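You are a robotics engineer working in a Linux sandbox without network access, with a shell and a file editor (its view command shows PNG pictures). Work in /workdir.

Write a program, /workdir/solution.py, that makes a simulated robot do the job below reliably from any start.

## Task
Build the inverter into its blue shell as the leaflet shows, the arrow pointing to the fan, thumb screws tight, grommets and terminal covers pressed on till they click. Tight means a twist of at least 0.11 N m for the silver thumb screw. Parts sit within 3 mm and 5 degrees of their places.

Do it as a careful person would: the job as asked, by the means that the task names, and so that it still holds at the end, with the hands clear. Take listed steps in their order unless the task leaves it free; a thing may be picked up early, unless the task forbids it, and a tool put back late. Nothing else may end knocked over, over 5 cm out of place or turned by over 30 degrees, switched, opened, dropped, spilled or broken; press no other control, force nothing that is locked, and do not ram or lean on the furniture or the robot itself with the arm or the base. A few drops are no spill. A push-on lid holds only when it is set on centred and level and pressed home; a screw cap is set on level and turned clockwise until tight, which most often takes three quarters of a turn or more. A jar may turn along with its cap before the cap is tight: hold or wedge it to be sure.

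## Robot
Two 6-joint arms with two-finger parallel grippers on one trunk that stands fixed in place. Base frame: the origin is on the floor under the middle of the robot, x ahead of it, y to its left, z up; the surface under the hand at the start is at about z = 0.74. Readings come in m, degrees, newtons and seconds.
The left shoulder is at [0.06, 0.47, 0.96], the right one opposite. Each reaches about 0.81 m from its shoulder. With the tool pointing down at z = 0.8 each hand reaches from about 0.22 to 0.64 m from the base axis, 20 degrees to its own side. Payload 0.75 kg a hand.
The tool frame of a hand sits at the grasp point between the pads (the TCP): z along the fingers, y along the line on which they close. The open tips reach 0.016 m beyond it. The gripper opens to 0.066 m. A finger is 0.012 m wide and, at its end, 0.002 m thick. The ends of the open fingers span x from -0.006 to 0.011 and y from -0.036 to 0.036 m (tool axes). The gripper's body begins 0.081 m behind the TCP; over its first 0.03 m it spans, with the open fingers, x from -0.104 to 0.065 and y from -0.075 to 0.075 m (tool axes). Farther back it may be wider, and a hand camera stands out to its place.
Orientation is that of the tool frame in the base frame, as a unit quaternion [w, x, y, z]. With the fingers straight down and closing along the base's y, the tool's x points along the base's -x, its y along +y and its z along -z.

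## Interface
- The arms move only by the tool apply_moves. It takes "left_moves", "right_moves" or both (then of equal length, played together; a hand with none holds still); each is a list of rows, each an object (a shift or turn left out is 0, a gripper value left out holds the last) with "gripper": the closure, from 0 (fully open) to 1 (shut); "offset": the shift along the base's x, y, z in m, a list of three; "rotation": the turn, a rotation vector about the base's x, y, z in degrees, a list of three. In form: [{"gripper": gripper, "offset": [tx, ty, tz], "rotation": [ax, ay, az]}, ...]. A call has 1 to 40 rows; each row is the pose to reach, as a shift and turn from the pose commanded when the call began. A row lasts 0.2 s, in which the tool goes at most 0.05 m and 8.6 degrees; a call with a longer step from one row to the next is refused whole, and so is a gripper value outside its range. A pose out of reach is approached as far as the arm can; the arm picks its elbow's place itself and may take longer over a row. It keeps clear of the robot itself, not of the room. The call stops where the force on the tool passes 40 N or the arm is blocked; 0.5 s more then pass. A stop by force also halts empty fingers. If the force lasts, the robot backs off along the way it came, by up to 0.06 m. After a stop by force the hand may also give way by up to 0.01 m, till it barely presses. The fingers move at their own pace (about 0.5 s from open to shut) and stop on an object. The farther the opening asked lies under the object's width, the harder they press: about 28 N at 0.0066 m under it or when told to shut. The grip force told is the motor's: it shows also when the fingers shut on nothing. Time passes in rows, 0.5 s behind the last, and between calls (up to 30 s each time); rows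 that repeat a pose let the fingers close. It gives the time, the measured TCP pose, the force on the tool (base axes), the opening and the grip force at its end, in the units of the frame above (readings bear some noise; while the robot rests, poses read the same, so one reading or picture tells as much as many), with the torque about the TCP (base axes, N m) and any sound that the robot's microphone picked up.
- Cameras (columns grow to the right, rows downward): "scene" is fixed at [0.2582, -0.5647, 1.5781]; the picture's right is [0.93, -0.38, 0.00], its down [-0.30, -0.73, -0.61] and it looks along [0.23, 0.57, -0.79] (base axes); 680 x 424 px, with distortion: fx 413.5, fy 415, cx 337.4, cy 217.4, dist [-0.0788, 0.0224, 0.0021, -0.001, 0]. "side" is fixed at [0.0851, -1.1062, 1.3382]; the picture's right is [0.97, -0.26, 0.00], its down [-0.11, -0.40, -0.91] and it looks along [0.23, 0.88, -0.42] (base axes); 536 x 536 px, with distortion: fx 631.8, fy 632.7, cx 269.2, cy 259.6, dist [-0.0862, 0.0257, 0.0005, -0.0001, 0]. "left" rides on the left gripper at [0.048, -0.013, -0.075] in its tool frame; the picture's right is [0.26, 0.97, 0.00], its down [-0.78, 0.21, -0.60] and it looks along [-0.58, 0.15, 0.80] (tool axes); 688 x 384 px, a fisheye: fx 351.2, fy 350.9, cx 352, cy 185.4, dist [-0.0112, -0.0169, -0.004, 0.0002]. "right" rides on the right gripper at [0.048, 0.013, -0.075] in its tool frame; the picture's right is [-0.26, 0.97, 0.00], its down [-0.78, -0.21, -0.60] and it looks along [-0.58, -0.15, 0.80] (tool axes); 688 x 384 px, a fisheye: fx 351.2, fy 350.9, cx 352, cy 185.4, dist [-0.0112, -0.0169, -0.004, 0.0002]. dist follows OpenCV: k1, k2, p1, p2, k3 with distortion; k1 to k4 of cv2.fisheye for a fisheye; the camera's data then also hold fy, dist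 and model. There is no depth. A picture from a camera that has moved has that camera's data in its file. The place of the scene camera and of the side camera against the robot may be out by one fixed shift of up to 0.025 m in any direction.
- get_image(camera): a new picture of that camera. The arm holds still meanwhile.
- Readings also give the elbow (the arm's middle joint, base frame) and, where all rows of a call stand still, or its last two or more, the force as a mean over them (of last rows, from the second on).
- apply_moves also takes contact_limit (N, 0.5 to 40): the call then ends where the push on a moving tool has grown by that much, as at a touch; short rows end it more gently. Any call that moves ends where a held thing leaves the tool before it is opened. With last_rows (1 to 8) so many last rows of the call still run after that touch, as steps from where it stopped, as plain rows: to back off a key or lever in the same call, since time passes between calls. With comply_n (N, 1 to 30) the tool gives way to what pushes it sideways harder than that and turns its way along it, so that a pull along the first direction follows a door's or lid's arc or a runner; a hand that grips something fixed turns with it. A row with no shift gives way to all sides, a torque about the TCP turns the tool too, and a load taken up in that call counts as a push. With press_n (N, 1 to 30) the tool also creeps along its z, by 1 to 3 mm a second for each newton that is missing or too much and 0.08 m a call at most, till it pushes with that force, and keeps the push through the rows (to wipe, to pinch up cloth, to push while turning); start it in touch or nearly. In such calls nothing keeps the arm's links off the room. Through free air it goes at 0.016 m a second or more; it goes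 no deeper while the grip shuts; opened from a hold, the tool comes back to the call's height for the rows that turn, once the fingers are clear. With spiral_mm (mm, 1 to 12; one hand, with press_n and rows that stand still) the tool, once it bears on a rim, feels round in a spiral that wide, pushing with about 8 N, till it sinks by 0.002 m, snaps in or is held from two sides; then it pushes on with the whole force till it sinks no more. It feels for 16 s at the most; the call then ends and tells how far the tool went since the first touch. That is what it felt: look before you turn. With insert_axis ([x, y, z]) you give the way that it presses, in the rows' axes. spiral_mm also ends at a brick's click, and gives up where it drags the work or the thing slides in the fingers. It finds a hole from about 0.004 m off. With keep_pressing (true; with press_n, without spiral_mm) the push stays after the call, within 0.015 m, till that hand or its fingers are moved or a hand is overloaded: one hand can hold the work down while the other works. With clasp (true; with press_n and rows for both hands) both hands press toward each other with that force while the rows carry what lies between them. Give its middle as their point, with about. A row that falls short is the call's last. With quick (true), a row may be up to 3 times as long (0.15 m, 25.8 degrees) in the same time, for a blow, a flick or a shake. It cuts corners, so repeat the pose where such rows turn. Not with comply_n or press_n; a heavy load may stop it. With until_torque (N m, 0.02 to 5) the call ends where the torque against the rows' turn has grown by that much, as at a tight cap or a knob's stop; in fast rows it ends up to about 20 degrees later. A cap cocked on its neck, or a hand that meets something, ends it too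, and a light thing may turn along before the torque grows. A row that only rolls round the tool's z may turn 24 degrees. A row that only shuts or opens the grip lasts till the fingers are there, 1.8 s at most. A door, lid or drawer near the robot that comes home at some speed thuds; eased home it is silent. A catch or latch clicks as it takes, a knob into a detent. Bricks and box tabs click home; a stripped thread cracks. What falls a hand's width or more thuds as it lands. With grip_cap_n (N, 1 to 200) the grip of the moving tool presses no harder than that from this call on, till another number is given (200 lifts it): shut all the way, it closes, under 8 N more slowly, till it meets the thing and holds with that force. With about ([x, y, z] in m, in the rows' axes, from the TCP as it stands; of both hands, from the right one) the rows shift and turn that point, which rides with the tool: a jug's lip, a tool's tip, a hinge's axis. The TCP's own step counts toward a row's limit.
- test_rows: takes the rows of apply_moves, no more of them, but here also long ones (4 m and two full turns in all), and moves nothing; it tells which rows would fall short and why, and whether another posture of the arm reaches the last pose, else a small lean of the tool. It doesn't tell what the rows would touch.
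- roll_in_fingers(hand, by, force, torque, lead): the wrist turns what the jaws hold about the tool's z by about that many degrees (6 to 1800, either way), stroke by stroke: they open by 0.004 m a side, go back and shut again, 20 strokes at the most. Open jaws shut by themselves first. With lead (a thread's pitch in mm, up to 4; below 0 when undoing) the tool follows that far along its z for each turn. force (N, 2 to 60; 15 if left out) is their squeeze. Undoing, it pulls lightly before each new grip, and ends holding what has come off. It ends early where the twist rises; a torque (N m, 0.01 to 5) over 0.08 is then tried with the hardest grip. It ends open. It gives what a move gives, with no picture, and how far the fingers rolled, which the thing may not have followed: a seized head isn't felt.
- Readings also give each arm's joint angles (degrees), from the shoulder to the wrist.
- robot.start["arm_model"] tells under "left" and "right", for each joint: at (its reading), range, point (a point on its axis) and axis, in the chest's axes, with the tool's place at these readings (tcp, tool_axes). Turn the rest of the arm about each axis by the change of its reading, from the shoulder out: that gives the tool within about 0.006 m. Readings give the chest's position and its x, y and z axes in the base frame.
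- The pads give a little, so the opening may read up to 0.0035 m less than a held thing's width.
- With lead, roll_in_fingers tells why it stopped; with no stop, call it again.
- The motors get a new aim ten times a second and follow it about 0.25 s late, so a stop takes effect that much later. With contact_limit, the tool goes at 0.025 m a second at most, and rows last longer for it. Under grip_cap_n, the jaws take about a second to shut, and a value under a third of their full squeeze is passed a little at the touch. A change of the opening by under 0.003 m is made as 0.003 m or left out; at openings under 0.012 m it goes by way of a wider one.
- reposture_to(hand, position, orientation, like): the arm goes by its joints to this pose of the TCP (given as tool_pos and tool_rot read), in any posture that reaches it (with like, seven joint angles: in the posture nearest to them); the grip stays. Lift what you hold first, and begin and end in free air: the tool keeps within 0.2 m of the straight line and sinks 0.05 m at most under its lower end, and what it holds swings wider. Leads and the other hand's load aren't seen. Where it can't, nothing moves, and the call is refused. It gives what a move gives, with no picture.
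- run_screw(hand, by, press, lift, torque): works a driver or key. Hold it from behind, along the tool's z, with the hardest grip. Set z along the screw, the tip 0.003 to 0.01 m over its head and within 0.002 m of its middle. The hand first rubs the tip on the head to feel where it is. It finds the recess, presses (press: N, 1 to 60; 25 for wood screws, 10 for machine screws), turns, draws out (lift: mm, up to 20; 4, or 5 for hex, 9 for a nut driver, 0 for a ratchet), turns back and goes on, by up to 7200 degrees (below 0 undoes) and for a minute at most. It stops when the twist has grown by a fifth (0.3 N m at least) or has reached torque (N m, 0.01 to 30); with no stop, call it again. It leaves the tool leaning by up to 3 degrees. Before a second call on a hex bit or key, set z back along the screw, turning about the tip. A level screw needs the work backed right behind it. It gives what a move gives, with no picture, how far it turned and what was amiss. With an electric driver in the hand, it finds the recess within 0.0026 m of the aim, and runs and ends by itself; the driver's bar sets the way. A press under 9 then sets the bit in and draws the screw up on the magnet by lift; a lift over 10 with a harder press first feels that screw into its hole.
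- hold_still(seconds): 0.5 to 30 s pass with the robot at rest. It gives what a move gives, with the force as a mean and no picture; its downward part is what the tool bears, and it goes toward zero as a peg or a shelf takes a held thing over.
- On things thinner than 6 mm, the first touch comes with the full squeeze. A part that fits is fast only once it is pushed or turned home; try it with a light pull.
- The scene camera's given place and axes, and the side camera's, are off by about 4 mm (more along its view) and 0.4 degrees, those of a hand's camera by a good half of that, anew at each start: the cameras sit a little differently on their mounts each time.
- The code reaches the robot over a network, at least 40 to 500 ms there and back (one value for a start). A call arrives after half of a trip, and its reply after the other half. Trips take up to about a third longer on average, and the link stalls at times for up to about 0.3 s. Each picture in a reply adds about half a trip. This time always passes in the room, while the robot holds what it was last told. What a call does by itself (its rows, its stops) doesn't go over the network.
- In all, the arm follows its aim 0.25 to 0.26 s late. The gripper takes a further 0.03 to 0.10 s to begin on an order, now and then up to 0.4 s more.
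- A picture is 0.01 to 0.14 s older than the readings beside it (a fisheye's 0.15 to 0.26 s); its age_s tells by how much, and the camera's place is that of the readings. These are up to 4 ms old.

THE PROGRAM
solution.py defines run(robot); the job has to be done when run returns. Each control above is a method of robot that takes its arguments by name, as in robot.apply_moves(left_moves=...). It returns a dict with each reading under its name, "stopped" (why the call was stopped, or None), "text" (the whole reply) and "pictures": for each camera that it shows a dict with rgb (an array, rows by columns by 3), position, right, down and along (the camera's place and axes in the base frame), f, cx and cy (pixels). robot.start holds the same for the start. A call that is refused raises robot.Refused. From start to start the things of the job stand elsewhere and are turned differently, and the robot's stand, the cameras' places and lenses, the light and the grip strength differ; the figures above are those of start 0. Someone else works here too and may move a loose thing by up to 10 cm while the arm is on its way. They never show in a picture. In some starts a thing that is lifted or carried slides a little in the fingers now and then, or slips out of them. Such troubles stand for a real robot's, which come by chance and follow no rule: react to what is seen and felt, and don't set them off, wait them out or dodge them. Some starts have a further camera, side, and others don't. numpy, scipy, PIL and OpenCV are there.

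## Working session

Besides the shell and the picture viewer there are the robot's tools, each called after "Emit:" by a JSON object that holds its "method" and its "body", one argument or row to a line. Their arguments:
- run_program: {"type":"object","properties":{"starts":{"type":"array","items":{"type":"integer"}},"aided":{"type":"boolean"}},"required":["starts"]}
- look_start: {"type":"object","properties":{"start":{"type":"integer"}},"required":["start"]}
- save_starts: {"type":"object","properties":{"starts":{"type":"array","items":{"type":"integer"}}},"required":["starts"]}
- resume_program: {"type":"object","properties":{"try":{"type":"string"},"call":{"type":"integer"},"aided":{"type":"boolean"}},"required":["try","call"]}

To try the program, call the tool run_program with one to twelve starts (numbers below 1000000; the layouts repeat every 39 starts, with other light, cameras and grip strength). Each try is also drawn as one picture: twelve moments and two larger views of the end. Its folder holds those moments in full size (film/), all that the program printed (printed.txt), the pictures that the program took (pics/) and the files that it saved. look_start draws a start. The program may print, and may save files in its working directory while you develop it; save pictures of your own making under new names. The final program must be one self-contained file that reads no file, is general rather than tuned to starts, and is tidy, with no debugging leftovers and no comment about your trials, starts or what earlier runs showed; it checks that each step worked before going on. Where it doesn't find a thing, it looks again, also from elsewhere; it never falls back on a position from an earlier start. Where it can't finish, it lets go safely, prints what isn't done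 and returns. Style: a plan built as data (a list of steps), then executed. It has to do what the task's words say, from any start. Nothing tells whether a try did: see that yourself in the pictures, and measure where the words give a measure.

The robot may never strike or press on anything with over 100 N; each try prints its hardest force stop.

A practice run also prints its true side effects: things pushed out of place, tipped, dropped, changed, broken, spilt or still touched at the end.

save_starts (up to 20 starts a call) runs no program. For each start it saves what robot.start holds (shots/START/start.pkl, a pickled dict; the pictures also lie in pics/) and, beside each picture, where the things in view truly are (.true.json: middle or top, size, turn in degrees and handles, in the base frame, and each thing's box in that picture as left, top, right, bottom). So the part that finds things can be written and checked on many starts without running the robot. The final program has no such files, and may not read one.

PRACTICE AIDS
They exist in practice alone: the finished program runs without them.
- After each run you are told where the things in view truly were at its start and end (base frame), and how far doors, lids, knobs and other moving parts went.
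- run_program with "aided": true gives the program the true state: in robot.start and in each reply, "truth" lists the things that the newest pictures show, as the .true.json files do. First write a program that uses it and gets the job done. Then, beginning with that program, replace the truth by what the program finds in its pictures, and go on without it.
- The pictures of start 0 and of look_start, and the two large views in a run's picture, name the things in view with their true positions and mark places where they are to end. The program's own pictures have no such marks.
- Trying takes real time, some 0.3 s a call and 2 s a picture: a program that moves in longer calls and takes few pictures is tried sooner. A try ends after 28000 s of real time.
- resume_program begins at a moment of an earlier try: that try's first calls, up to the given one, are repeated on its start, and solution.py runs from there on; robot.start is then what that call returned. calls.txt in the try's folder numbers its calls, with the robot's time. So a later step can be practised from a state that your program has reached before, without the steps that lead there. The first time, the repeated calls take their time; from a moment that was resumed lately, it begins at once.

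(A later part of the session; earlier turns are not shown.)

```bash
cd /workdir && cat src/k_survey.py src/l_ways.py src/p_plan.py src/q_run.py; cat exp/hook.py; cat exp/skip.txt
```

```text
# ---------------------------------------------------------------- looking over the bench

TOUR = [(0.28, 0.46), (0.28, 0.26), (0.28, 0.06), (0.47, 0.06), (0.47, 0.26), (0.47, 0.46), (0.65, 0.4), (0.65, 0.22), (0.63, 0.04)]
WHOLE_BENCH = (0.48, 0.0), (0.31, 0.58)


def calibrate(cell):
    """Find how each camera sits on its hand, and park the arms."""
    for arm in cell.arms:
        seen = arm.sight_fingers(cell.robot.start["pictures"][arm.side])
        arm.swing_to(PARKED)
        if not (seen or arm.sight_fingers(arm.picture())):
            raise Trouble("the %s camera does not show its fingers" % arm.side)


def tour(cell):
    """Pictures of the whole bench, from each hand over its own half."""
    views = []
    for arm, (x, y) in itertools.product(cell.arms, TOUR):
        with suppress(Blind):
            views.append(cell.look_at((x, -y * arm.chain.sense, TABLE), 0.25, arms=[arm]))
    return views


def revisit(cell, views, things):
    """Measure things in earlier pictures, which also tells better where those were taken from."""
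    present = [arm.reply for arm in cell.arms]
    for view in views:
        view.arm.read(view.reply)
        cell.measure_in(view, things)
    for arm, reply in zip(cell.arms, present):
        arm.read(reply)
    for view in views:
        view.T = view.arm.chain.forward(view.q + view.arm.joints.offset) @ view.arm.camera.T


def known(cell, kind):
    """What is not to be mistaken for a kind of thing: all that has been found, but for what it may lie on, and what is round the bench."""
    under = cell.all(STRIP) if kind.small else cell.all(STAND) if kind in (LINER, PAD) else cell.all(RACK) if kind in (FAN, OUTLET) else []
    return cell.scenery(under)[:-1] + ([] if kind in (LOWER, UPPER) else cell.bounds[:1])


def oriented(views, kind, T):
    """A pose or its reverse, whichever the pictures show the thing's marks for."""
    def marks(T):
        places, half, paint = kind.marks
        return sum(Chart(p, half * MM, MM).share(views, paint).mean() for p in apply(T, np.array(places) * MM))

    return max(spins(T, 2), key=marks) if kind.marks else T


def inspect(cell, thing, kind, spot):
    """Look closely whether a lost thing lies at a spot, and how; from another side too if one picture leaves doubt."""
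    views, strip = [], cell.one(STRIP)
    rests = thing.kind.rests if strip.shape.depth(apply(inv(strip.pose), [spot]))[0] < 0 else kind.rests
    with suppress(Blind):
        while len(views) < 2:
            views.append(cell.look_at(spot, 0.14 + 0.8 * kind.shape.radius, unlike=views[0] if views else None))
            found = match(views, kind.shape, rests, spot, known(cell, thing.kind))
            if found is None or found.score < kind.sure:
                continue
            thing.lie(oriented(views, kind, found.T), found.rest, 2, 10)
            cell.measure_in(views[-1], cell.riders(thing), [thing])
            doubtful = len(views) == 1 and found.score < 0.65
            if max([fit.cover for fit in views[-1].fits.values()], default=0) > kind.least + (0.3 if doubtful else 0.1):
                return
            thing.lose()


def find(cell, views, kind, centre, half):
    """Look for the lost things of a kind in an area of some pictures. Tells whether all have been found."""
    lost = [t for t in cell.all(kind) if t.lost]
    solids = [Solid(apply(inv(lost[0].pose) @ t.pose, s.corners) / MM, s.paint) for t in cell.riders(lost[0]) for s in t.shape.solids]
    whole = replace(kind, shape=Shape(solids), rests=kind.rests[:1] if kind is SCREW else kind.rests)
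    for found in search(views, whole, centre, half, known(cell, kind), len(lost)):
        if lost and found.score > kind.sure / 2:
            inspect(cell, lost[0], whole, apply(found.T, kind.shape.middle))
            lost = [t for t in lost if t.lost]
    return not lost


def seek(cell, thing):
    """Find a lost thing again: near where it was last seen, or else anywhere on the bench."""
    views = []
    with suppress(Blind):
        while thing.last_seen is not None and len(views) < 2:
            spot = np.r_[thing.last_seen[:2], TABLE]
            views.append(cell.look_at(spot, 0.26, unlike=views[0] if views else None))
            if find(cell, views, thing.kind, spot, 0.13):
                return
    find(cell, views + tour(cell), thing.kind, *WHOLE_BENCH)
    if thing.lost:
        raise Trouble("the %s is nowhere to be seen" % thing.name)


def survey(cell):
    """Find all things: the large ones, by which the cameras are placed, then the small ones."""
    views = tour(cell)
    for kinds in ((LOWER, UPPER, LINER), (BOARD, FAN, OUTLET, RACK, STAND, STRIP)):
        cell.bounds = find_bounds(views)
        things = [cell.add(kind) for kind in kinds]
        for thing in filter(lambda thing: thing.lost, things * 2):
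            held = {RACK: FAN, STAND: LINER}.get(thing.kind)
            area = (cell.one(held).middle, 0.08) if held else WHOLE_BENCH
            for found in search(views, thing.kind, *area, known(cell, thing.kind))[:1]:
                if found.score > thing.kind.sure:
                    thing.lie(oriented(views, thing.kind, found.T), found.rest, 10, 5)
        revisit(cell, views, things)
        for thing in things:
            if not (thing.lost or thing.kind in (RACK, STAND) or any(thing in view.fits for view in views)):
                thing.lose()
    for kind in (PAD, RED_COVER, BLACK_COVER, GROMMET, SCREW):
        for _ in range(kind.count):
            cell.add(kind)
    for kind in dict.fromkeys(thing.kind for thing in cell.things if thing.lost and thing.kind not in (RACK, STAND)):
        with suppress(Trouble):
            find(cell, views, kind, *WHOLE_BENCH)


# ---------------------------------------------------------------- choosing grasps, and sites at which to change them

Entry = namedtuple("Entry", "heights hover lead slack")  # where a part may catch on its way in, and how true its `lead` must be there
Site = namedtuple("Site", "T fee host entry rest seat", defaults=[None])  # T: a part's pose there; fee: the cost of a stop there on the way
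Leg = namedtuple("Leg", "thing arm grasp pick site place")  # pick, place: the part's poses, spun to suit the grasp
FLAT_ENTRY = Entry((0.0,), 0.03, np.eye(4), (3, 3, 1.2, 1.5, 1.5, 8))
SCREW_TIP, SCREW_SLACK = shift(z=-0.0175), (0.35, 0.35, 1.2, 1.5, 1.5, 9)


class Floor(Chart):
    """How much free bench there is round each spot."""

    def __init__(self, scenery):
        super().__init__((0.52, 0, TABLE), (0.42, 0.7), 2 * MM)
        free = np.pad(np.ones(np.subtract(self.points.shape[:2], 2), np.uint8), 1)
        for shape, T in scenery:
            for solid in shape.solids:
                cv2.fillConvexPoly(free, cv2.convexHull(self.cells(apply(T, solid.corners))[:, ::-1].round().astype(np.int32)), 0)
        self.room = cv2.distanceTransform(free, cv2.DIST_L2, 5) * self.step

    def clearance(self, shape, poses):
        """How far a shape keeps from all else in each of many poses."""
        found = []
        for some in np.array_split(poses, 1 + len(poses) // 1000):
            cells = self.cells(shape.footprint @ some[:, :2, :3].transpose(0, 2, 1) + some[:, None, :2, 3]) + 0.5
            found.append(self.room.ravel()[np.ravel_multi_index(cells.astype(int).T, self.room.shape, "clip")].min(axis=0))
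        return np.concatenate(found)


def level_poses(xs, ys, yaws):
    poses = np.tile([flat(0, 0, yaw) for yaw in yaws], (len(xs), len(ys), 1, 1, 1))
    poses[..., 0, 3], poses[..., 1, 3] = xs[:, None, None], ys[:, None]
    return poses.reshape(-1, 4, 4)


def reach_costs(cell, grasps, poses):
    """What it costs to work at each pose of a part, for each arm and each grasp."""
    tools = poses[..., None, :, :] @ np.array([g.T for g in grasps])
    tools[..., 2, 3] += 0.025
    leaning = (np.arccos(np.clip(-tools[..., 2, 2], -1, 1)) / 1.0) ** 2 + np.array([g.cost for g in grasps]) / 2
    return np.stack([effort(arm, tools) + leaning for arm in cell.arms], axis=-2)


def steepness(grasp):
    return round(angle_between(grasp.T[:3, 2], -Z))


def crowding(grasp, at, scenery, out=0.025 * Z):
    """The cost of what stands near the open hand on a part at a pose, and on its ways from there; infinite if it touches."""
    T, (jaws, body) = at @ grasp.T, hand(grasp.opening)
    least = 0.006
    for away in (0 * Z, out / 3, out, -0.008 * T[:3, 2], -0.02 * T[:3, 2], -0.04 * T[:3, 2]):
        least = room([jaws], pose(away) @ T, scenery, least)
        if least < 0.0005:
            return np.inf
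    behind = room([body], T, scenery, 0.012)
    return np.inf if behind < 0 else ((0.006 - least) / 0.005) ** 2 + ((0.012 - behind) / 0.012) ** 2


def roomy(kind, seat):
    """Where the open hand must have room on a part that is built in. The liner is let go with the fingers nearly shut."""
    return shift(z=0.03) @ seat if kind is LINER else seat


def resting_sites(cell, things):
    """Where a part may be put down for a while: on the free bench, and a screw in the strip."""
    kind, sites = things[0].kind, []
    moving = cell.riders(things[0]) if len(things) == 1 else ()
    floor = Floor(cell.scenery(moving) + cell.bounds)
    tipped = kind.small and kind is not SCREW and any(t.rest and t.rest.lying for t in things)
    for rest in [] if kind in (FAN, OUTLET) else kind.rests[:1 + tipped]:
        yaws = [0] if rest.turns == 1 else range(0, 360 if rest.lying else 360 // kind.sides, 30)
        apart = 0.035 if rest.lying else 0.025
        poses = level_poses(np.arange(0.225, 0.66, apart), np.arange(-0.4, 0.41, apart), yaws) @ rest.T
        sites += [Site(T, 2 + max(0, 1 - free / 0.05) + rest.lying, cell.bench, FLAT_ENTRY, rest)
                  for T, free in zip(poses, floor.clearance(kind.shape, poses)) if free > 0.012]
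    for x, radius in STRIP_HOLES if kind is SCREW else ():
        height = 0.0215 if radius < 3 else 0.0185
        T = cell.one(STRIP).pose @ shift(x * MM, 0, height)
        if all(norm((t.pose - T)[:2, 3]) > 0.012 for t in cell.things if t.kind.small):
            sites.append(Site(T, 1 if radius < 3 else 2.5, cell.one(STRIP), Entry((0.0315 - height,), 0.02, SCREW_TIP, SCREW_SLACK), kind.rests[1]))
    return sites


class Relay:
    """The ways by which the hands may get one of some like parts from where it lies to other sites, in one leg or more.

    `cost` has a row for each pose at each site, the parts' own sites first, and a column for each arm and grasp.
    """

    def __init__(self, cell, things, sites, steepest=90, rough=False):
        self.cell, self.things, self.kind = cell, things, things[0].kind
        self.sites = [Site(t.pose, np.inf, None, None, t.rest) for t in things] + sites
        self.grasps, self.vetted = self.kind.rough_grasps if rough else self.kind.grasps, set()
        like = {lying: self.kind.alike(np.eye(4), lying) for lying in (False, True)}
        poses = [site.T @ like[bool(site.rest and site.rest.lying)] for site in self.sites]
        counts = [len(p) for p in poses]
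        self.poses, self.first = np.vstack(poses), np.cumsum([0] + counts[:-1])
        self.site = np.repeat(np.arange(len(counts)), counts)
        self.fees = np.array([site.fee for site in self.sites])
        cost = reach_costs(cell, self.grasps, self.poses)
        for k, grasp in enumerate(self.grasps):
            corners = apply(grasp.T, np.vstack([shape.hull for shape, _ in hand(grasp.opening)]))
            cost[(self.poses[:, 2, :3] @ corners.T).min(axis=1) + self.poses[:, 2, 3] < TABLE - 0.0006, :, k] = np.inf
            if steepness(grasp) > steepest:
                cost[np.repeat([site.rest is None for site in self.sites], counts), :, k] = np.inf
        self.cost = cost

    def vet(self, row, k):
        """Count in what stands in the way of a grasp at a row's pose. Tells whether that had not been done yet."""
        if (row, k) in self.vetted:
            return False
        self.vetted.add((row, k))
        index, at = self.site[row], self.poses[row]
        site, thing = self.sites[index], self.things[min(index, len(self.things) - 1)]
        scenery = self.cell.scenery(self.cell.riders(thing) if site.host is None or len(self.things) == 1 else ())
        at, out = (roomy(self.kind, at), at[:3, 2]) if site.rest is None else (at, Z)
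        self.cost[row, :, k] += crowding(self.grasps[k], at, scenery, self.kind.rise * out)
        return True

    def spread(self):
        """The least costs of getting a part to each row and into each grasp, and whence it comes in each case."""
        cost = self.cost.reshape(len(self.poses), -1)
        at = np.where(np.arange(len(self.sites)) < len(self.things), 0.0, np.inf)
        for _ in range(4):
            taking = at[self.site, None] + cost
            source, held = taking.argmin(axis=0), taking.min(axis=0)
            leaving = held + cost
            column, arrived = leaving.argmin(axis=1), leaving.min(axis=1)
            at = np.minimum(at, np.minimum.reduceat(arrived, self.first) + self.fees)
        return arrived, column, held, source

    def holds(self, vetted):
        """What it costs to have a part in each arm's hand in each grasp."""
        for row, k in np.argwhere(np.isfinite(self.cost[self.site < len(self.things)]).any(axis=1)) if vetted else ():
            self.vet(row, k)
        return self.spread()[2].reshape(2, -1)

    def way(self, prices):
        """The cost and the legs of the best way to a site, given a price for ending at each."""
        prices = np.r_[np.full(len(self.things), np.inf), prices][self.site]
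        for _ in range(1500):
            arrived, column, _, source = self.spread()
            row = (arrived + prices).argmin()
            total, legs = (arrived + prices)[row], []
            while np.isfinite(total) and (not legs or self.site[legs[0][0]] >= len(self.things)):
                if legs:
                    rows = np.flatnonzero(self.site == self.site[legs[0][0]])
                    row = rows[arrived[rows].argmin()]
                legs.insert(0, (source[column[row]], row, *divmod(column[row], len(self.grasps))))
            if not any([self.vet(row, k) for start, end, _, k in legs for row in (start, end)]):
                return total, [Leg(self.things[self.site[legs[0][0]]], self.cell.arms[arm], self.grasps[k], self.poses[start],
                                   self.sites[self.site[end]], self.poses[end]) for start, end, arm, k in legs]
        return np.inf, []


# ---------------------------------------------------------------- the job

@dataclass(eq=False)
class Step:
    """Fill each of the `seats` (poses in the lower shell's frame) with a part of a kind.

    `put` gets the held part into its seat; `secure` makes it fast and checks it.
    `host` is the part that it fits to; `steepest` limits the grasp's tilt; `steadied` asks for the other hand on the case.
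    """
    text: str
    kind: Kind
    seats: list
    entry: Entry
    put: callable
< truncated lines 292-310 >
...N = [
    Step("press the grommets into the flanges", GROMMET, [shift(a * 0.07, b * 0.061, 0.0128) for a, b in CORNERS],
         Entry((0.0084,), 0.03, shift(z=-0.0127), (0.5, 0.5, 1.2, 2, 2, 9)), push_on, press_home, steepest=30),
    Step("lay the liner in the lower shell", LINER, [shift(z=0.003)],
         Entry((0.008,), 0.06, np.eye(4), (0.6, 0.8, 1.2, 1.5, 1, 0.8)), lay_liner, check_liner),
    Step("set the circuit board on the liner", BOARD, [BOARD_SEAT],
         Entry((0.023, 0.003), 0.045, np.eye(4), (0.5, 0.7, 1.2, 1, 0.6, 0.5)), set_in, check_fit),
    Step("lay the thermal pad on the heat sink", PAD, [BOARD_SEAT @ shift(-0.022, 0.0298, 0.049)],
         Entry((0.0,), 0.03, np.eye(4), (0.7, 0.6, 1.2, 2, 1.5, 1.2)), set_in, check_fit, host=BOARD),
    Step("slide the fan end in at the arrow's head", FAN, [FAN_SEAT], END_ENTRY, set_in, check_fit),
    Step("slide the outlet end in", OUTLET, [OUTLET_SEAT], END_ENTRY, set_in, check_fit),
    Step("put the upper shell on", UPPER, [UPPER_SEAT],
         Entry((0.029,), 0.03, np.eye(4), (0.6, 0.35, 1.2, 1, 0.5, 0.25)), set_in, check_lid),
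    Step("screw the thumb screws tight", SCREW, [UPPER_SEAT @ shift(a * 0.101, b * 0.0375, 0.0385) for a, b in CORNERS],
         Entry((0.01,), 0.025, SCREW_TIP, (0.35, 0.35, 1.2, 1, 1, 9)), start_screw, tighten, steepest=0),
] + [
    Step("press the %s on" % kind.name, kind, [FAN_SEAT @ shift(x, -0.0185, 0.042) @ turn(X, 90)], COVER_ENTRY, push_on, press_home,
         host=FAN, steadied=True) for kind, x in ((RED_COVER, 0.0271), (BLACK_COVER, -0.0271))
]


def put_back(cell, arm):
    """Put the part that a hand holds back where it was taken from."""
    leg = arm.leg
    if leg.thing.rest:
        site = Site(leg.pick, 0, cell.bench, Entry((0.013,), 0.025, np.eye(4), (0.6, 0.6, 1.2, 1.5, 1.5, 1.5)), leg.thing.rest)
        leg = leg._replace(site=site, place=leg.pick)
    berth = Berth(cell, leg)
    with suppress(Trouble):
        berth.insert()
    if arm.load:
        berth.let_go()
        berth.confirm()


def clear_away(cell):
    """Get both hands empty and out of the way, as far as that can be done."""
    for arm in cell.arms:
        with suppress(Trouble, cell.robot.Refused):
            if arm.load:
                put_back(cell, arm)
        with suppress(Trouble, cell.robot.Refused):
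            arm.busy = arm.load is not None
            cell.park(arm)


def carry_out(cell, stances, steps):
    """Do the first of the steps. After a trouble the hands are cleared and the rest of the step is planned anew."""
    step, case, berth, troubles = steps[0], cell.one(LOWER), None, 0
    while berth or free_seats(cell, step):
        try:
            if troubles and not case.lost:
                cell.look_at(case.middle, 0.25)
            for thing in cell.things:
                if thing.lost and thing.kind not in (RACK, STAND):
                    seek(cell, thing)
            if berth is None or berth.thing.seat is None:
                stand_case(cell, stances, steps)
                berth = Berth(cell, fetch(cell, step))
                step.put(berth)
            step.secure(berth)
            berth = None
        except (Trouble, cell.robot.Refused) as trouble:
            troubles += 1
            if troubles > 5 + len(step.seats):
                raise
            print("Trying again to %s: %s." % (step.text, trouble))
            clear_away(cell)


def run(robot):
    cell, steps = Cell(robot), list(PLAN)
    try:
        calibrate(cell)
        survey(cell)
        stances = Stances(cell)
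        while steps:
            carry_out(cell, stances, steps)
            print("Done:", steps.pop(0).text)
    except (Trouble, robot.Refused) as trouble:
        print("Giving up: %s." % trouble)
    clear_away(cell)
    for step in steps:
        print("Not done:", step.text)
import pickle,time as _time,traceback,glob,sys
np.set_printoptions(linewidth=200,precision=1,suppress=True)
SIX=np.array([1e3,1e3,1e3,57.3,57.3,57.3])
NOTE=['']; COUNT=[0]; LOG=open('log.txt','w'); CALLS={'n':0,'t':0,'truth':[]}; KEEP=True; CELL=[None]
def say(*a): print(*a,file=LOG); LOG.flush()
def note(*a): NOTE[0]=' '.join(str(x) for x in a); say(f'== t={CALLS["t"]:.0f} c={CALLS["n"]} cpu={_time.process_time():.0f}',NOTE[0])
def short(t): return {'lower shell':'low','upper shell':'up','circuit board':'board','thermal pad':'pad','fan end':'fan','outlet end':'out','grommet':'gro','thumb screw':'scr','red cover':'red','black cover':'blk'}.get(t.name,t.name)+(str(CELL[0].all(t.kind).index(t)) if t.kind.count>1 else '')
def true_near(t):
    key=t.name.split()[-1] if t.kind in(BOARD,PAD,SCREW,RED_COVER,BLACK_COVER) else t.name.split()[0]
    c=[x for x in CALLS['truth'] if key in x['name']]
    if not c: return ''
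    x=min(c,key=lambda x:norm(np.array(x['centre'])-t.middle)); return f"true{(np.array(x['centre'])*1e3).round()} y{x['yaw']} t{x['tilt']}"
def where(t): return f'{short(t)}{(t.middle*1e3).round()} y{heading(t.pose[:3,0]):.0f} t{angle_between(t.pose[:3,2],Z):.0f}' if not t.lost else short(t)+' lost'
class Spy:
    def __init__(s,robot): s.r=robot; s.start=robot.start; s.Refused=robot.Refused
    def __getattr__(s,name):
        def call(**k):
            try: r=getattr(s.r,name)(**k)
            except s.Refused as e: say('   !! REFUSED',name,e); CALLS['n']+=1; raise
            CALLS['n']+=1; CALLS['t']=r.get('time',CALLS['t'])
            if name=='get_image': CALLS['truth']=r.get('truth',[])
            extra=[l for l in r['text'].split('\n') if l and not l.startswith(('time','left_','right_','left joints','right joints','chest','stops so far','truth'))]
            if extra and name!='get_image': say('   !!',r.get('time'),' | '.join(extra)[:300])
            return r
        return call
def _overlay(view,items,scale=1.5):
    im=cv2.resize((255*(view.rgb[:,:,::-1]/255.)**.75).astype(np.uint8),None,fx=scale,fy=scale,interpolation=cv2.INTER_CUBIC)
    for shape,T,col in items:
        Tc=inv(view.T)@T; P=apply(Tc,shape.samples[shape.outline(inv(Tc)[:3,3]),:3]); uv=((view.pixels(P[P[:,2]>.01])+.5)*scale).astype(int)
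        uv=uv[(uv>=0).all(1)&(uv<im.shape[1::-1]).all(1)]; im[uv[:,1],uv[:,0]]=col
    return im
def around(owner,name):
    def deco(f):
        old=getattr(owner,name) if owner else globals()[name]
        new=lambda *a,**k: f(old,*a,**k)
        setattr(owner,name,new) if owner else globals().__setitem__(name,new)
    return deco
@around(Cell,'observe')
def _(old,self,arm,*a):
    before={t:t.pose for t in self.things}; tool=arm.tool.pose
    v=old(self,arm,*a); COUNT[0]+=1; v.n=COUNT[0]
    def mv(t): return norm((apply(inv(arm.tool.pose)@t.pose,t.shape.middle)-apply(inv(tool)@before[t],t.shape.middle)))*1e3
    say(f' o{COUNT[0]} {arm.side[0]} '+' '.join(f'{short(t)}:{f.cover:.2f}/{mv(t):.1f}' for t,f in v.fits.items())+' | '+' '.join(f'{short(t)}:{f.cover:.2f}({f.seen})' for t,f in v.missed.items() if f.seen>12))
    pickle.dump(dict(T=v.T,M=arm.camera.T,gap=arm.gap,side=arm.side,things=[(t.name,t.pose) for t in self.things],fits=[self.things.index(t) for t in v.fits],missed=[self.things.index(t) for t in v.missed],note=NOTE[0],time=CALLS['t'],tool=arm.tool.pose,load=arm.load and self.things.index(arm.load),pic=CALLS['pic'],greys=arm.greys,truth=CALLS['truth'],bounds=[([o.corners*1e3 for o in sh.solids],T) for sh,T in self.bounds]),open(f'o{COUNT[0]:03d}.pkl','wb'))
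    return v
@around(Arm,'take')
def _(old,self,picture): CALLS['pic']=dict(picture,rgb=cv2.imencode('.png',picture['rgb'],[16,1])[1]); return old(self,picture)
N=[0]; NUD=open('nudges.txt','w'); STE=open('steers.txt','w')
@around(Arm,'settle')
def _(old,self,goal,spot,*a,**k):
    N[0]=0; r=old(self,goal,spot,*a,**k); say(f' s n={N[0]} left={r:.2f}',-twist(inv(self.tool.pose@spot)@goal)*SIX); return r
@around(Arm,'nudge')
def _(old,self,step):
    q=self.q; old(self,step); N[0]+=1; NUD.write(' '.join(f'{x:.3f}' for x in np.r_[N[0],step,self.q-q,self.bias,self.drag])+'\n'); NUD.flush()
@around(Arm,'steer')
def _(old,self,path,gap=None,free=True):
    q=self.q; b=self.bias.copy(); d=self.drag.copy(); old(self,path,gap,free); late=path[-1]-([q]+list(path))[len(path)//2]
    if free: STE.write(self.side+' '+(short(self.load) if self.load else '-')+' '+' '.join(f'{x:.3f}' for x in np.r_[path[-1],late,self.q-path[-1],b,d])+'\n'); STE.flush()
def _trouble(self,*a):
    Exception.__init__(self,*a); say('   TROUBLE',a,'@',' < '.join(f.name for f in traceback.extract_stack()[-2:-14:-1] if f.name not in('_','<lambda>')))
Trouble.__init__=_trouble
@around(None,'search')
def _(old,views,kind,*a):
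    r=old(views,kind,*a); say('  search',kind.name,' '.join(f'{m.score:.2f}/{m.gain*1e6:.0f}@{m.T[0,3]:.3f},{m.T[1,3]:.3f}' for m in r)); return r
@around(None,'inspect')
def _(old,cell,thing,kind,spot):
    note('inspect',thing.name,spot*1e3); old(cell,thing,kind,spot); say('  ->',where(thing),true_near(thing))
@around(None,'oriented')
def _(old,views,kind,T):
    say('  match',kind.name,round(sys._getframe(2).f_locals['found'].score,2)); return old(views,kind,T)
@around(Cell,'measure_in')
def _(old,self,view,things,*a):
    old(self,view,things,*a)
    if sys._getframe(2).f_code.co_name=='inspect': say('  fit',[round(f.cover,2) for f in view.fits.values()],[round(f.cover,2) for f in view.missed.values()])
@around(None,'close_in')
def _(old,cell,leg):
    a=leg.arm; note('take',where(leg.thing),a.side,'tilt',steepness(leg.grasp),'w',leg.grasp.width,'q',a.joints_for(leg.pick@leg.grasp.T)); old(cell,leg)
    say('  shut',f'{a.gap:.1f}',twist(inv(leg.thing.pose@leg.grasp.T@TIPS)@a.tool.pose@TIPS)*SIX,where(leg.thing),true_near(leg.thing))
@around(None,'pick')
def _(old,cell,leg):
    old(cell,leg); say('  inhand',f'{leg.arm.gap:.1f}',twist(leg.grasp.T@leg.thing.T)*SIX)
@around(Berth,'approach')
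def _(old,self):
    note('bring',short(self.thing),'to','seat' if self.site.seat is not None else 'bench' if self.host is self.cell.bench else 'strip',(self.host.pose@self.place)[:3,3]*1e3,'q',self.arm.joints_for(self.goal(0))); old(self)
def _state(b,tag): say(f'  {tag}',b.off*SIX,'F',b.arm.force,f'gap {b.arm.gap:.1f}')
@around(Berth,'enter')
def _(old,self,h): old(self,h); _state(self,f'entered {h}')
@around(Berth,'sink')
def _(old,self,h): r=old(self,h); _state(self,f'sunk {r}'); return r
@around(None,'press')
def _(old,b,home,point,most,*a):
    arm=b.arm; play=arm.play; row=[]
    def spy(*a,**k):
        try: play(*a,**k)
        finally: row.append(f'{arm.force@b.axis:.0f}/{norm(arm.force):.0f}:{1e3*b.axis@(apply(arm.tool.pose,point)-apply(home,point)):.1f}')
    arm.play=spy
    try: return old(b,home,point,most,*a)
    finally: del arm.play; say('  press',most,' '.join(row),b.clicked)
@around(None,'poke')
def _(old,b): note('poke',short(b.thing)); old(b)
@around(Berth,'seen')
def _(old,self):
    r=old(self); say('  result',short(self.thing),r,self.off*SIX,true_near(self.thing),'case',true_near(self.cell.one(LOWER))); return r
@around(None,'wind')
def _(old,arm,angle,*a):
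    play=arm.play; row=[]
    def spy(*a,**k):
        try: play(*a,**k)
        finally: row.append(f'{arm.moment[2]:.2f}')
    arm.play=spy
    try: return old(arm,angle,*a)
    finally: del arm.play; say('  wind',angle,' '.join(row),f'gap {arm.gap:.1f} F',arm.force)
@around(None,'take_head')
def _(old,b,angle): old(b,angle); say('  head',b.off[:3]*1e3,true_near(b.thing))
@around(None,'slide')
def _(old,cell,move):
    note('slide to',move.leg.place[:2,3],round(heading(move.leg.place[:3,0])),len(move.sweep)); old(cell,move); say('  slid',where(move.leg.thing),true_near(move.leg.thing))
@around(None,'seek')
def _(old,cell,thing): note('seek',short(thing)); old(cell,thing)
# ---- checkpoints
def _names():
    K=[k for k in globals().values() if isinstance(k,Kind)]; return {k.name:k for k in K},[s for st in PLAN for s in st.seats]
def checkpoint(cell):
    K,seats=_names(); F=cell.belief.frames
    if any(a.load for a in cell.arms): return
    d=dict(P=cell.belief.P,bounds=[([o.corners*1e3 for o in sh.solids],T,sh.spacing*1e3) for sh,T in cell.bounds],count=COUNT[0],skip=MINE,n=CALLS['n'],time=CALLS['t'],
      frames=[(f.T,F.index(f.parent) if f.parent else None) for f in F],
      things=[(t.name,next((i for i,r in enumerate(t.kind.rests) if r is t.rest),None),next((i for i,s in enumerate(seats) if s is t.seat),None),t.watched,t.last_seen) for t in cell.things],
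      arms=[(a.joints.offset,a.q,a.aim,a.aim_known,a.bias,a.drag,a.greys) for a in cell.arms])
    pickle.dump(d,open(f'ck{CALLS["n"]:04d}.pkl','wb')); say('CHECKPOINT',CALLS['n'],CALLS['t'])
def restore(cell,d):
    K,seats=_names()
    for name,r,s,w,ls in d['things']:
        t=cell.add(K[name]); t.rest=None if r is None else t.kind.rests[r]; t.seat=None if s is None else seats[s]; t.watched=w; t.last_seen=ls
    F=cell.belief.frames
    for f,(T,p) in zip(F,d['frames']): f.T=T; f.parent=None if p is None else F[p]
    for a,x in zip(cell.arms,d['arms']): a.joints.offset,a.joints.q,a.aim,a.aim_known,a.bias,a.drag,a.greys=x
    cell.belief.P=d['P']; cell.bounds=[(Shape([Solid(o,'any') for o in sh],sp),T) for sh,T,sp in d['bounds']]; COUNT[0]=d['count']; CALLS['n']=d['n']
@around(None,'stand_case')
def _(old,cell,*a): checkpoint(cell); note('plan'); old(cell,*a)
@around(None,'fetch')
def _(old,cell,step): checkpoint(cell); return old(cell,step)
RESUME=[None]
@around(None,'calibrate')
def _(old,cell):
    CELL[0]=cell
    if not RESUME[0]: old(cell)
@around(None,'survey')
def _(old,cell):
    if RESUME[0]: return restore(cell,RESUME[0])
    old(cell); note('surveyed',' '.join(where(t) for t in cell.things))
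SKIP=eval(open('/workdir/exp/skip.txt').read())
@around(None,'carry_out')
def _(old,cell,stances,steps):
    if steps[0].kind.name in MINE: return
    old(cell,stances,steps)
MINE=[]
@around(None,'run')
def _(old,robot):
    if robot.start['time']>0:
        for f in sorted(glob.glob('/workdir/runs/*/ck*.pkl'))[::-1]:
            d=pickle.load(open(f,'rb'))
            if all(np.abs(np.delete(robot.start[s+'_joint angles'],2)-x[1]).max()<.6 for s,x in zip(('left','right'),d['arms'])) and abs(d['time']-robot.start['time'])<3: RESUME[0]=d; say('resumed',f); break
        else: print('no checkpoint',robot.start['time']); return
        robot.start['pictures']=pickle.load(open('/workdir/shots/0/start.pkl','rb'))['pictures']
    else:
        for s,names in SKIP.items():
            if norm(np.subtract(pickle.load(open(f'/workdir/shots/{s}/start.pkl','rb'))['left_tool_pos'],robot.start['left_tool_pos']))<1e-3: MINE.extend(names)
    if RESUME[0]: MINE.extend(RESUME[0].get('skip',[]))
    try: old(Spy(robot))
    except Exception: say(traceback.format_exc()); print(traceback.format_exc()[-700:])
    note('end')
{9:['grommet'],27:['grommet','liner','circuit board','thermal pad'],2:['grommet','liner','circuit board','thermal pad','fan end','outlet end','red cover','black cover'],6:['grommet','liner','circuit board','thermal pad','thumb screw']}
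```

```bash
cd /workdir && cat src/m_stance.py src/p_plan.py | head -230
```

```text
# ---------------------------------------------------------------- choosing where the case stands

Move = namedtuple("Move", "cost sweep leg")  # sweep: the poses that the case passes through on this leg
UPPER_SEAT = shift(z=0.03)
FIN_GRASPS = [g._replace(T=UPPER_SEAT @ g.T) for x in (0, -45, 45)
              for g in pinches((x, 0, 42), (Y, -Y), 41.6, 8, (0, 22, -22, 42, -42), 14, abs(x) / 150)]
WALL_GRASPS = [g for x, y in ((-27, -44.5), (-50, -44.5), (36, 44.5), (55, 44.5))
               for g in pinches((x, y, 29.6), (Y, -Y), 3, 15, (0, 22, -22, 42, -42), cost=abs(x) / 150)]
NEVER = 50.0  # the cost of what cannot be done


def levelled(T):
    return flat(T[0, 3], T[1, 3], heading(T[:3, 0]))


def free_seats(cell, step):
    return [seat for seat in step.seats if not any(t.seat is seat for t in cell.things)]


def loose(cell, kind):
    return [t for t in cell.all(kind) if t.seat is None]


def built_before(kind):
    """The shapes and poses that make up the case when the turn of a kind of part comes."""
    steps = itertools.takewhile(lambda step: step.kind is not kind, PLAN)
    return [(LOWER.shape, np.eye(4))] + [(step.kind.shape, seat) for step in steps for seat in step.seats]


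def tightness(clearance):
    return np.where(clearance < 0.008, np.inf, np.maximum(0, 1 - clearance / 0.025))


def under(points, poses, margin):
    """Whether the case in each of many poses comes within a margin of each of some points."""
    x, y = np.moveaxis(np.abs((points[:, :2] - poses[:, None, :2, 3]) @ poses[:, :2, :2]) - margin, -1, 0)
    return (x < 0.118) & (y < 0.046) | (x < 0.095) & (y < 0.072 - margin / 3)


def in_the_way(cell, points, poses):
    """Whether the case in each of many poses would keep the hands from each of some points. Far off, they come in at a slant."""
    ways = np.array([(arm.chain.shoulder - points) * (1, 1, 0) for arm in cell.arms])
    way = ways[np.linalg.norm(ways, axis=2).argmin(axis=0), np.arange(len(points))]
    slant = np.clip(np.linalg.norm(way, axis=1, keepdims=True) - 0.55, 0, 0.08) * unit(way)
    return under(points, poses, 0.033) | under(points + slant, poses, 0.033)


def strides(A, B):
    """How much of a move it is from each of many poses on the bench to another."""
    turned = np.arccos(np.clip((A[..., :2, 0] * B[..., :2, 0]).sum(axis=-1), -1, 1))
    return np.hypot(np.linalg.norm((A - B)[..., :2, 3], axis=-1) / 0.2, turned)


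class Slides:
    """The ways of dragging the case, as a graph with a node for each stance and for each grasp that is within reach there."""

    def __init__(self, poses, neighbours, cost, hindrance):
        self.count = count = len(poses)
        usable = (cost < 3.5) & np.isfinite(hindrance)[:, None]
        stance, column = np.nonzero(usable)
        self.stance, self.column = np.r_[np.arange(count), stance], np.r_[np.full(count, -1), column]
        node = count - 1 + np.cumsum(usable).reshape(usable.shape)
        (a, b), source = neighbours, len(self.stance)
        pair, k = np.nonzero(usable[a] & usable[b])
        toll = strides(poses[a], poses[b])[pair] * (1 + 0.6 * cost[a[pair], k] + 0.3 * hindrance[a[pair]])
        edges = [(node[a[pair], k], node[b[pair], k], toll), (stance, node[usable], cost[usable] / 2),
                 (node[usable], stance, 2 + cost[usable] / 2), (np.full(count, source), np.arange(count), np.ones(count))]
        start, end, weight = map(np.concatenate, zip(*edges))
        self.graph = coo_matrix((weight + 1e-6, (start, end)), (source + 1,) * 2).tocsr()

    def costs(self, prices):
        """The least cost from each stance, given a price for ending at each."""
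        self.graph.data[-self.count:] = prices + 1e-6
        far, self.next = dijkstra(self.graph, indices=len(self.stance), return_predecessors=True, limit=prices.min() + 30)
        return far[:self.count]

    def first_leg(self):
        """The arm and grasp, and the stances, of the first leg from the last stance under the latest prices."""
        nodes = [self.next[self.count - 1]]
        while nodes[-1] >= self.count:
            nodes.append(self.next[nodes[-1]])
        return self.column[nodes[0]], self.stance[nodes[:-1]]


class Stances:
    """The poses in which the case has room on the bench, and what the steps of the job cost in each."""

    def __init__(self, cell):
        self.cell, self.tables = cell, {}
        grid = np.arange(0.3, 0.66, 0.01), np.arange(-0.36, 0.37, 0.02), np.arange(0, 360, 15)
        poses = level_poses(*grid)
        clearance = Floor([(t.shape, t.pose) for t in cell.things if not t.kind.grasps and not t.lost] + cell.bounds).clearance(LOWER.shape, poses)
        free = np.isfinite(tightness(clearance))
        self.grid, self.tight = poses[free], tightness(clearance[free])
        index = np.where(free, np.cumsum(free) - 1, -1).reshape([len(g) for g in grid])
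        index = np.pad(index, ((1, 1), (1, 1), (0, 0)), constant_values=-1)
        ways = [way for way in itertools.product((-1, 0, 1), repeat=3) if 0 < np.abs(way).sum() < 3]
        pairs = np.hstack([(index.ravel(), np.roll(index, way, (0, 1, 2)).ravel()) for way in ways])
        self.neighbours = pairs[:, (pairs >= 0).all(axis=0)]
        self.handles = {closed: [g._replace(cost=g.cost + c) for g in grasps
                                 if (c := crowding(g, np.eye(4), built_before(RED_COVER if closed else UPPER))) < 2]
                        for closed, grasps in ((False, WALL_GRASPS), (True, FIN_GRASPS))}

    def table(self, key, costs):
        """Costs at all stances and, in a last row, where the case stands now."""
        if key not in self.tables:
            self.tables[key] = costs(self.grid)
        return np.vstack([self.tables[key], costs(self.poses[-1:])])

    def grasping(self, grasps):
        return self.table(id(grasps), lambda poses: reach_costs(self.cell, grasps, poses).reshape(len(poses), -1))

    def filling(self, step, seat):
        """What filling a seat costs at each stance, for each arm and grasp."""
        def costs(poses):
            cost = np.full((len(poses), 2, len(step.kind.grasps)), np.inf)
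            for at, k, snug in step.fitting[id(seat)]:
                cost[..., k] = np.minimum(cost[..., k], snug + reach_costs(self.cell, [step.kind.grasps[k]], poses @ at)[..., 0])
            return cost

        steadying = self.grasping(FIN_GRASPS).reshape(len(self.poses), 2, -1).min(axis=2)[:, ::-1, None] / 2 if step.steadied else 0
        return self.table(id(seat), costs) + steadying

    def move(self, steps, stuck):
        """The move of the case that best serves the steps to come, or None if it had better stay.

        The steps are gone through backwards, to find what the rest of the job costs from each stance, later moves included.
        """
        cell, case, here = self.cell, self.cell.one(LOWER), len(self.grid)
        self.poses = np.vstack([self.grid, levelled(case.pose)[None]])
        near = np.flatnonzero(strides(self.grid, self.poses[here]) < 0.25)
        neighbours = np.hstack([self.neighbours, (near, np.full(len(near), here))])
        later, hindrance, handles = 0, np.r_[self.tight, 0], self.handles[True]
        for step in steps[::-1]:
            parts, seats = loose(cell, step.kind), free_seats(cell, step)
            barred = np.zeros(len(self.poses))
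            for part in parts:
                if part in stuck:
                    hindrance[:-1] += np.where(under(part.middle[None], self.grid, 0.015)[:, 0], np.inf, 0)
                    barred += NEVER * in_the_way(cell, part.middle[None], self.poses)[:, 0]
                elif part.kind.small:
                    hindrance[:-1] += 1.5 * in_the_way(cell, part.middle[None], self.grid)[:, 0]
                elif part.parent is None:
                    hindrance[:-1] += tightness(Floor([(part.shape, part.pose)]).clearance(LOWER.shape, self.grid))
            handles = {UPPER: self.handles[False], BOARD: LOWER.grasps}.get(step.kind, handles)
            grip = self.grasping(handles)
            slides = None if handles is LOWER.grasps else Slides(self.poses, neighbours, grip, hindrance)
            held = Relay(cell, parts, resting_sites(cell, parts)).holds(vetted=step is steps[0])
            costs = [np.minimum((self.filling(step, seat) + held).min(axis=(1, 2)), NEVER) for seat in seats]
            onward = {(): later}
            for left in (c for n in range(len(seats)) for c in itertools.combinations(range(len(seats)), n + 1)):
                value = np.min([costs[k] + onward[tuple(j for j in left if j != k)] for k in left], axis=0) + barred * (len(left) == 1)
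                prices = value + hindrance
                moving = slides.costs(prices) if slides else 2 + grip.min(axis=1) + (prices + grip.min(axis=1)).min()
                if step.kind is SCREW and len(left) == len(step.seats):
                    moving = moving + 15  # the upper shell is not fast yet
                later = onward[left] = np.minimum(value, moving)
        if moving[here] > value[here] - 0.3:
            return None
        if slides is None:
            move = self.lift(prices[:-1])
            return move if move and move.cost < value[here] else None
        column, path = slides.first_leg()
        arm, k = divmod(column, len(handles))
        site = Site(self.poses[path[-1]], 0, cell.bench, None, LOWER.rests[0])
        return Move(moving[here], self.poses[path], Leg(case, cell.arms[arm], handles[k], self.poses[here], site, site.T))

    def lift(self, prices):
        """The best way to carry the case to a stance."""
        cell, case = self.cell, self.cell.one(LOWER)
        best = np.argsort(prices + self.grasping(LOWER.grasps)[:-1].min(axis=1))[:400]
        sites = resting_sites(cell, [case])
        goals = [Site(T, np.inf, cell.bench, FLAT_ENTRY, LOWER.rests[0]) for T in self.grid[best]]
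        cost, legs = Relay(cell, [case], sites + goals).way(np.r_[np.full(len(sites), np.inf), prices[best] + 1.2])
        return Move(cost, np.array([leg.place for leg in legs]), legs[0]) if legs else None


# ---------------------------------------------------------------- the job

@dataclass(eq=False)
class Step:
    """Fill each of the `seats` (poses in the lower shell's frame) with a part of a kind.

    `put` gets the held part into its seat; `secure` makes it fast and checks it.
    `host` is the part that it fits to; `steepest` limits the grasp's tilt; `steadied` asks for the other hand on the case.
    """
    text: str
    kind: Kind
    seats: list
    entry: Entry
    put: callable
    secure: callable
    host: Kind = LOWER
    steepest: int = 90
    steadied: bool = False

    @cached_property
    def fitting(self):
        """For each seat: the part's poses in it and the grasps that have room there, with the cost of their crowding."""
        ways = {id(seat): [(at, k, crowding(grasp, roomy(self.kind, at), built_before(self.kind), self.kind.rise * at[:3, 2]))
                           for at in self.kind.alike(seat)[:self.kind.sides:1 + self.kind.small] for k, grasp in enumerate(self.kind.grasps)
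                           if steepness(grasp) <= self.steepest and (at @ grasp.T)[2, 2] < -0.35] for seat in self.seats}
        return {key: [way for way in found if np.isfinite(way[2])] for key, found in ways.items()}


BOARD_SEAT = shift(z=0.0068)
FAN_SEAT, OUTLET_SEAT = shift(-0.113, 0, 0.003) @ turn(Z, -90), shift(0.113, 0, 0.003) @ turn(Z, 90)
END_ENTRY = Entry((0.0266,), 0.04, np.eye(4), (0.35, 0.7, 1.2, 1.5, 0.6, 0.8))
COVER_ENTRY = Entry((0.017,), 0.025, shift(z=-0.0095), (0.4, 0.4, 1.2, 1.5, 1.5, 9))
PLAN = [
    Step("press the grommets into the flanges", GROMMET, [shift(a * 0.07, b * 0.061, 0.0128) for a, b in CORNERS],
         Entry((0.0084,), 0.03, shift(z=-0.0127), (0.5, 0.5, 1.2, 2, 2, 9)), push_on, press_home, steepest=30),
    Step("lay the liner in the lower shell", LINER, [shift(z=0.003)],
         Entry((0.008,), 0.06, np.eye(4), (0.6, 0.8, 1.2, 1.5, 1, 0.8)), lay_liner, check_liner),
    Step("set the circuit board on the liner", BOARD, [BOARD_SEAT],
         Entry((0.023, 0.003), 0.045, np.eye(4), (0.5, 0.7, 1.2, 1, 0.6, 0.5)), set_in, check_fit),
    Step("lay the thermal pad on the heat sink", PAD, [BOARD_SEAT @ shift(-0.022, 0.0298, 0.049)],
         Entry((0.0,), 0.03, np.eye(4), (0.7, 0.6, 1.2, 2, 1.5, 1.2)), set_in, check_fit, host=BOARD),
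    Step("slide the fan end in at the arrow's head", FAN, [FAN_SEAT], END_ENTRY, set_in, check_fit),
    Step("slide the outlet end in", OUTLET, [OUTLET_SEAT], END_ENTRY, set_in, check_fit),
    Step("put the upper shell on", UPPER, [UPPER_SEAT],
         Entry((0.029,), 0.03, np.eye(4), (0.6, 0.35, 1.2, 1, 0.5, 0.25)), set_in, check_lid),
    Step("screw the thumb screws tight", SCREW, [UPPER_SEAT @ shift(a * 0.101, b * 0.0375, 0.0385) for a, b in CORNERS],
         Entry((0.01,), 0.025, SCREW_TIP, (0.35, 0.35, 1.2, 1, 1, 9)), start_screw, tighten, steepest=0),
] + [
    Step("press the %s on" % kind.name, kind, [FAN_SEAT @ shift(x, -0.0185, 0.042) @ turn(X, 90)], COVER_ENTRY, push_on, press_home,
         host=FAN, steadied=True) for kind, x in ((RED_COVER, 0.0271), (BLACK_COVER, -0.0271))
]
```

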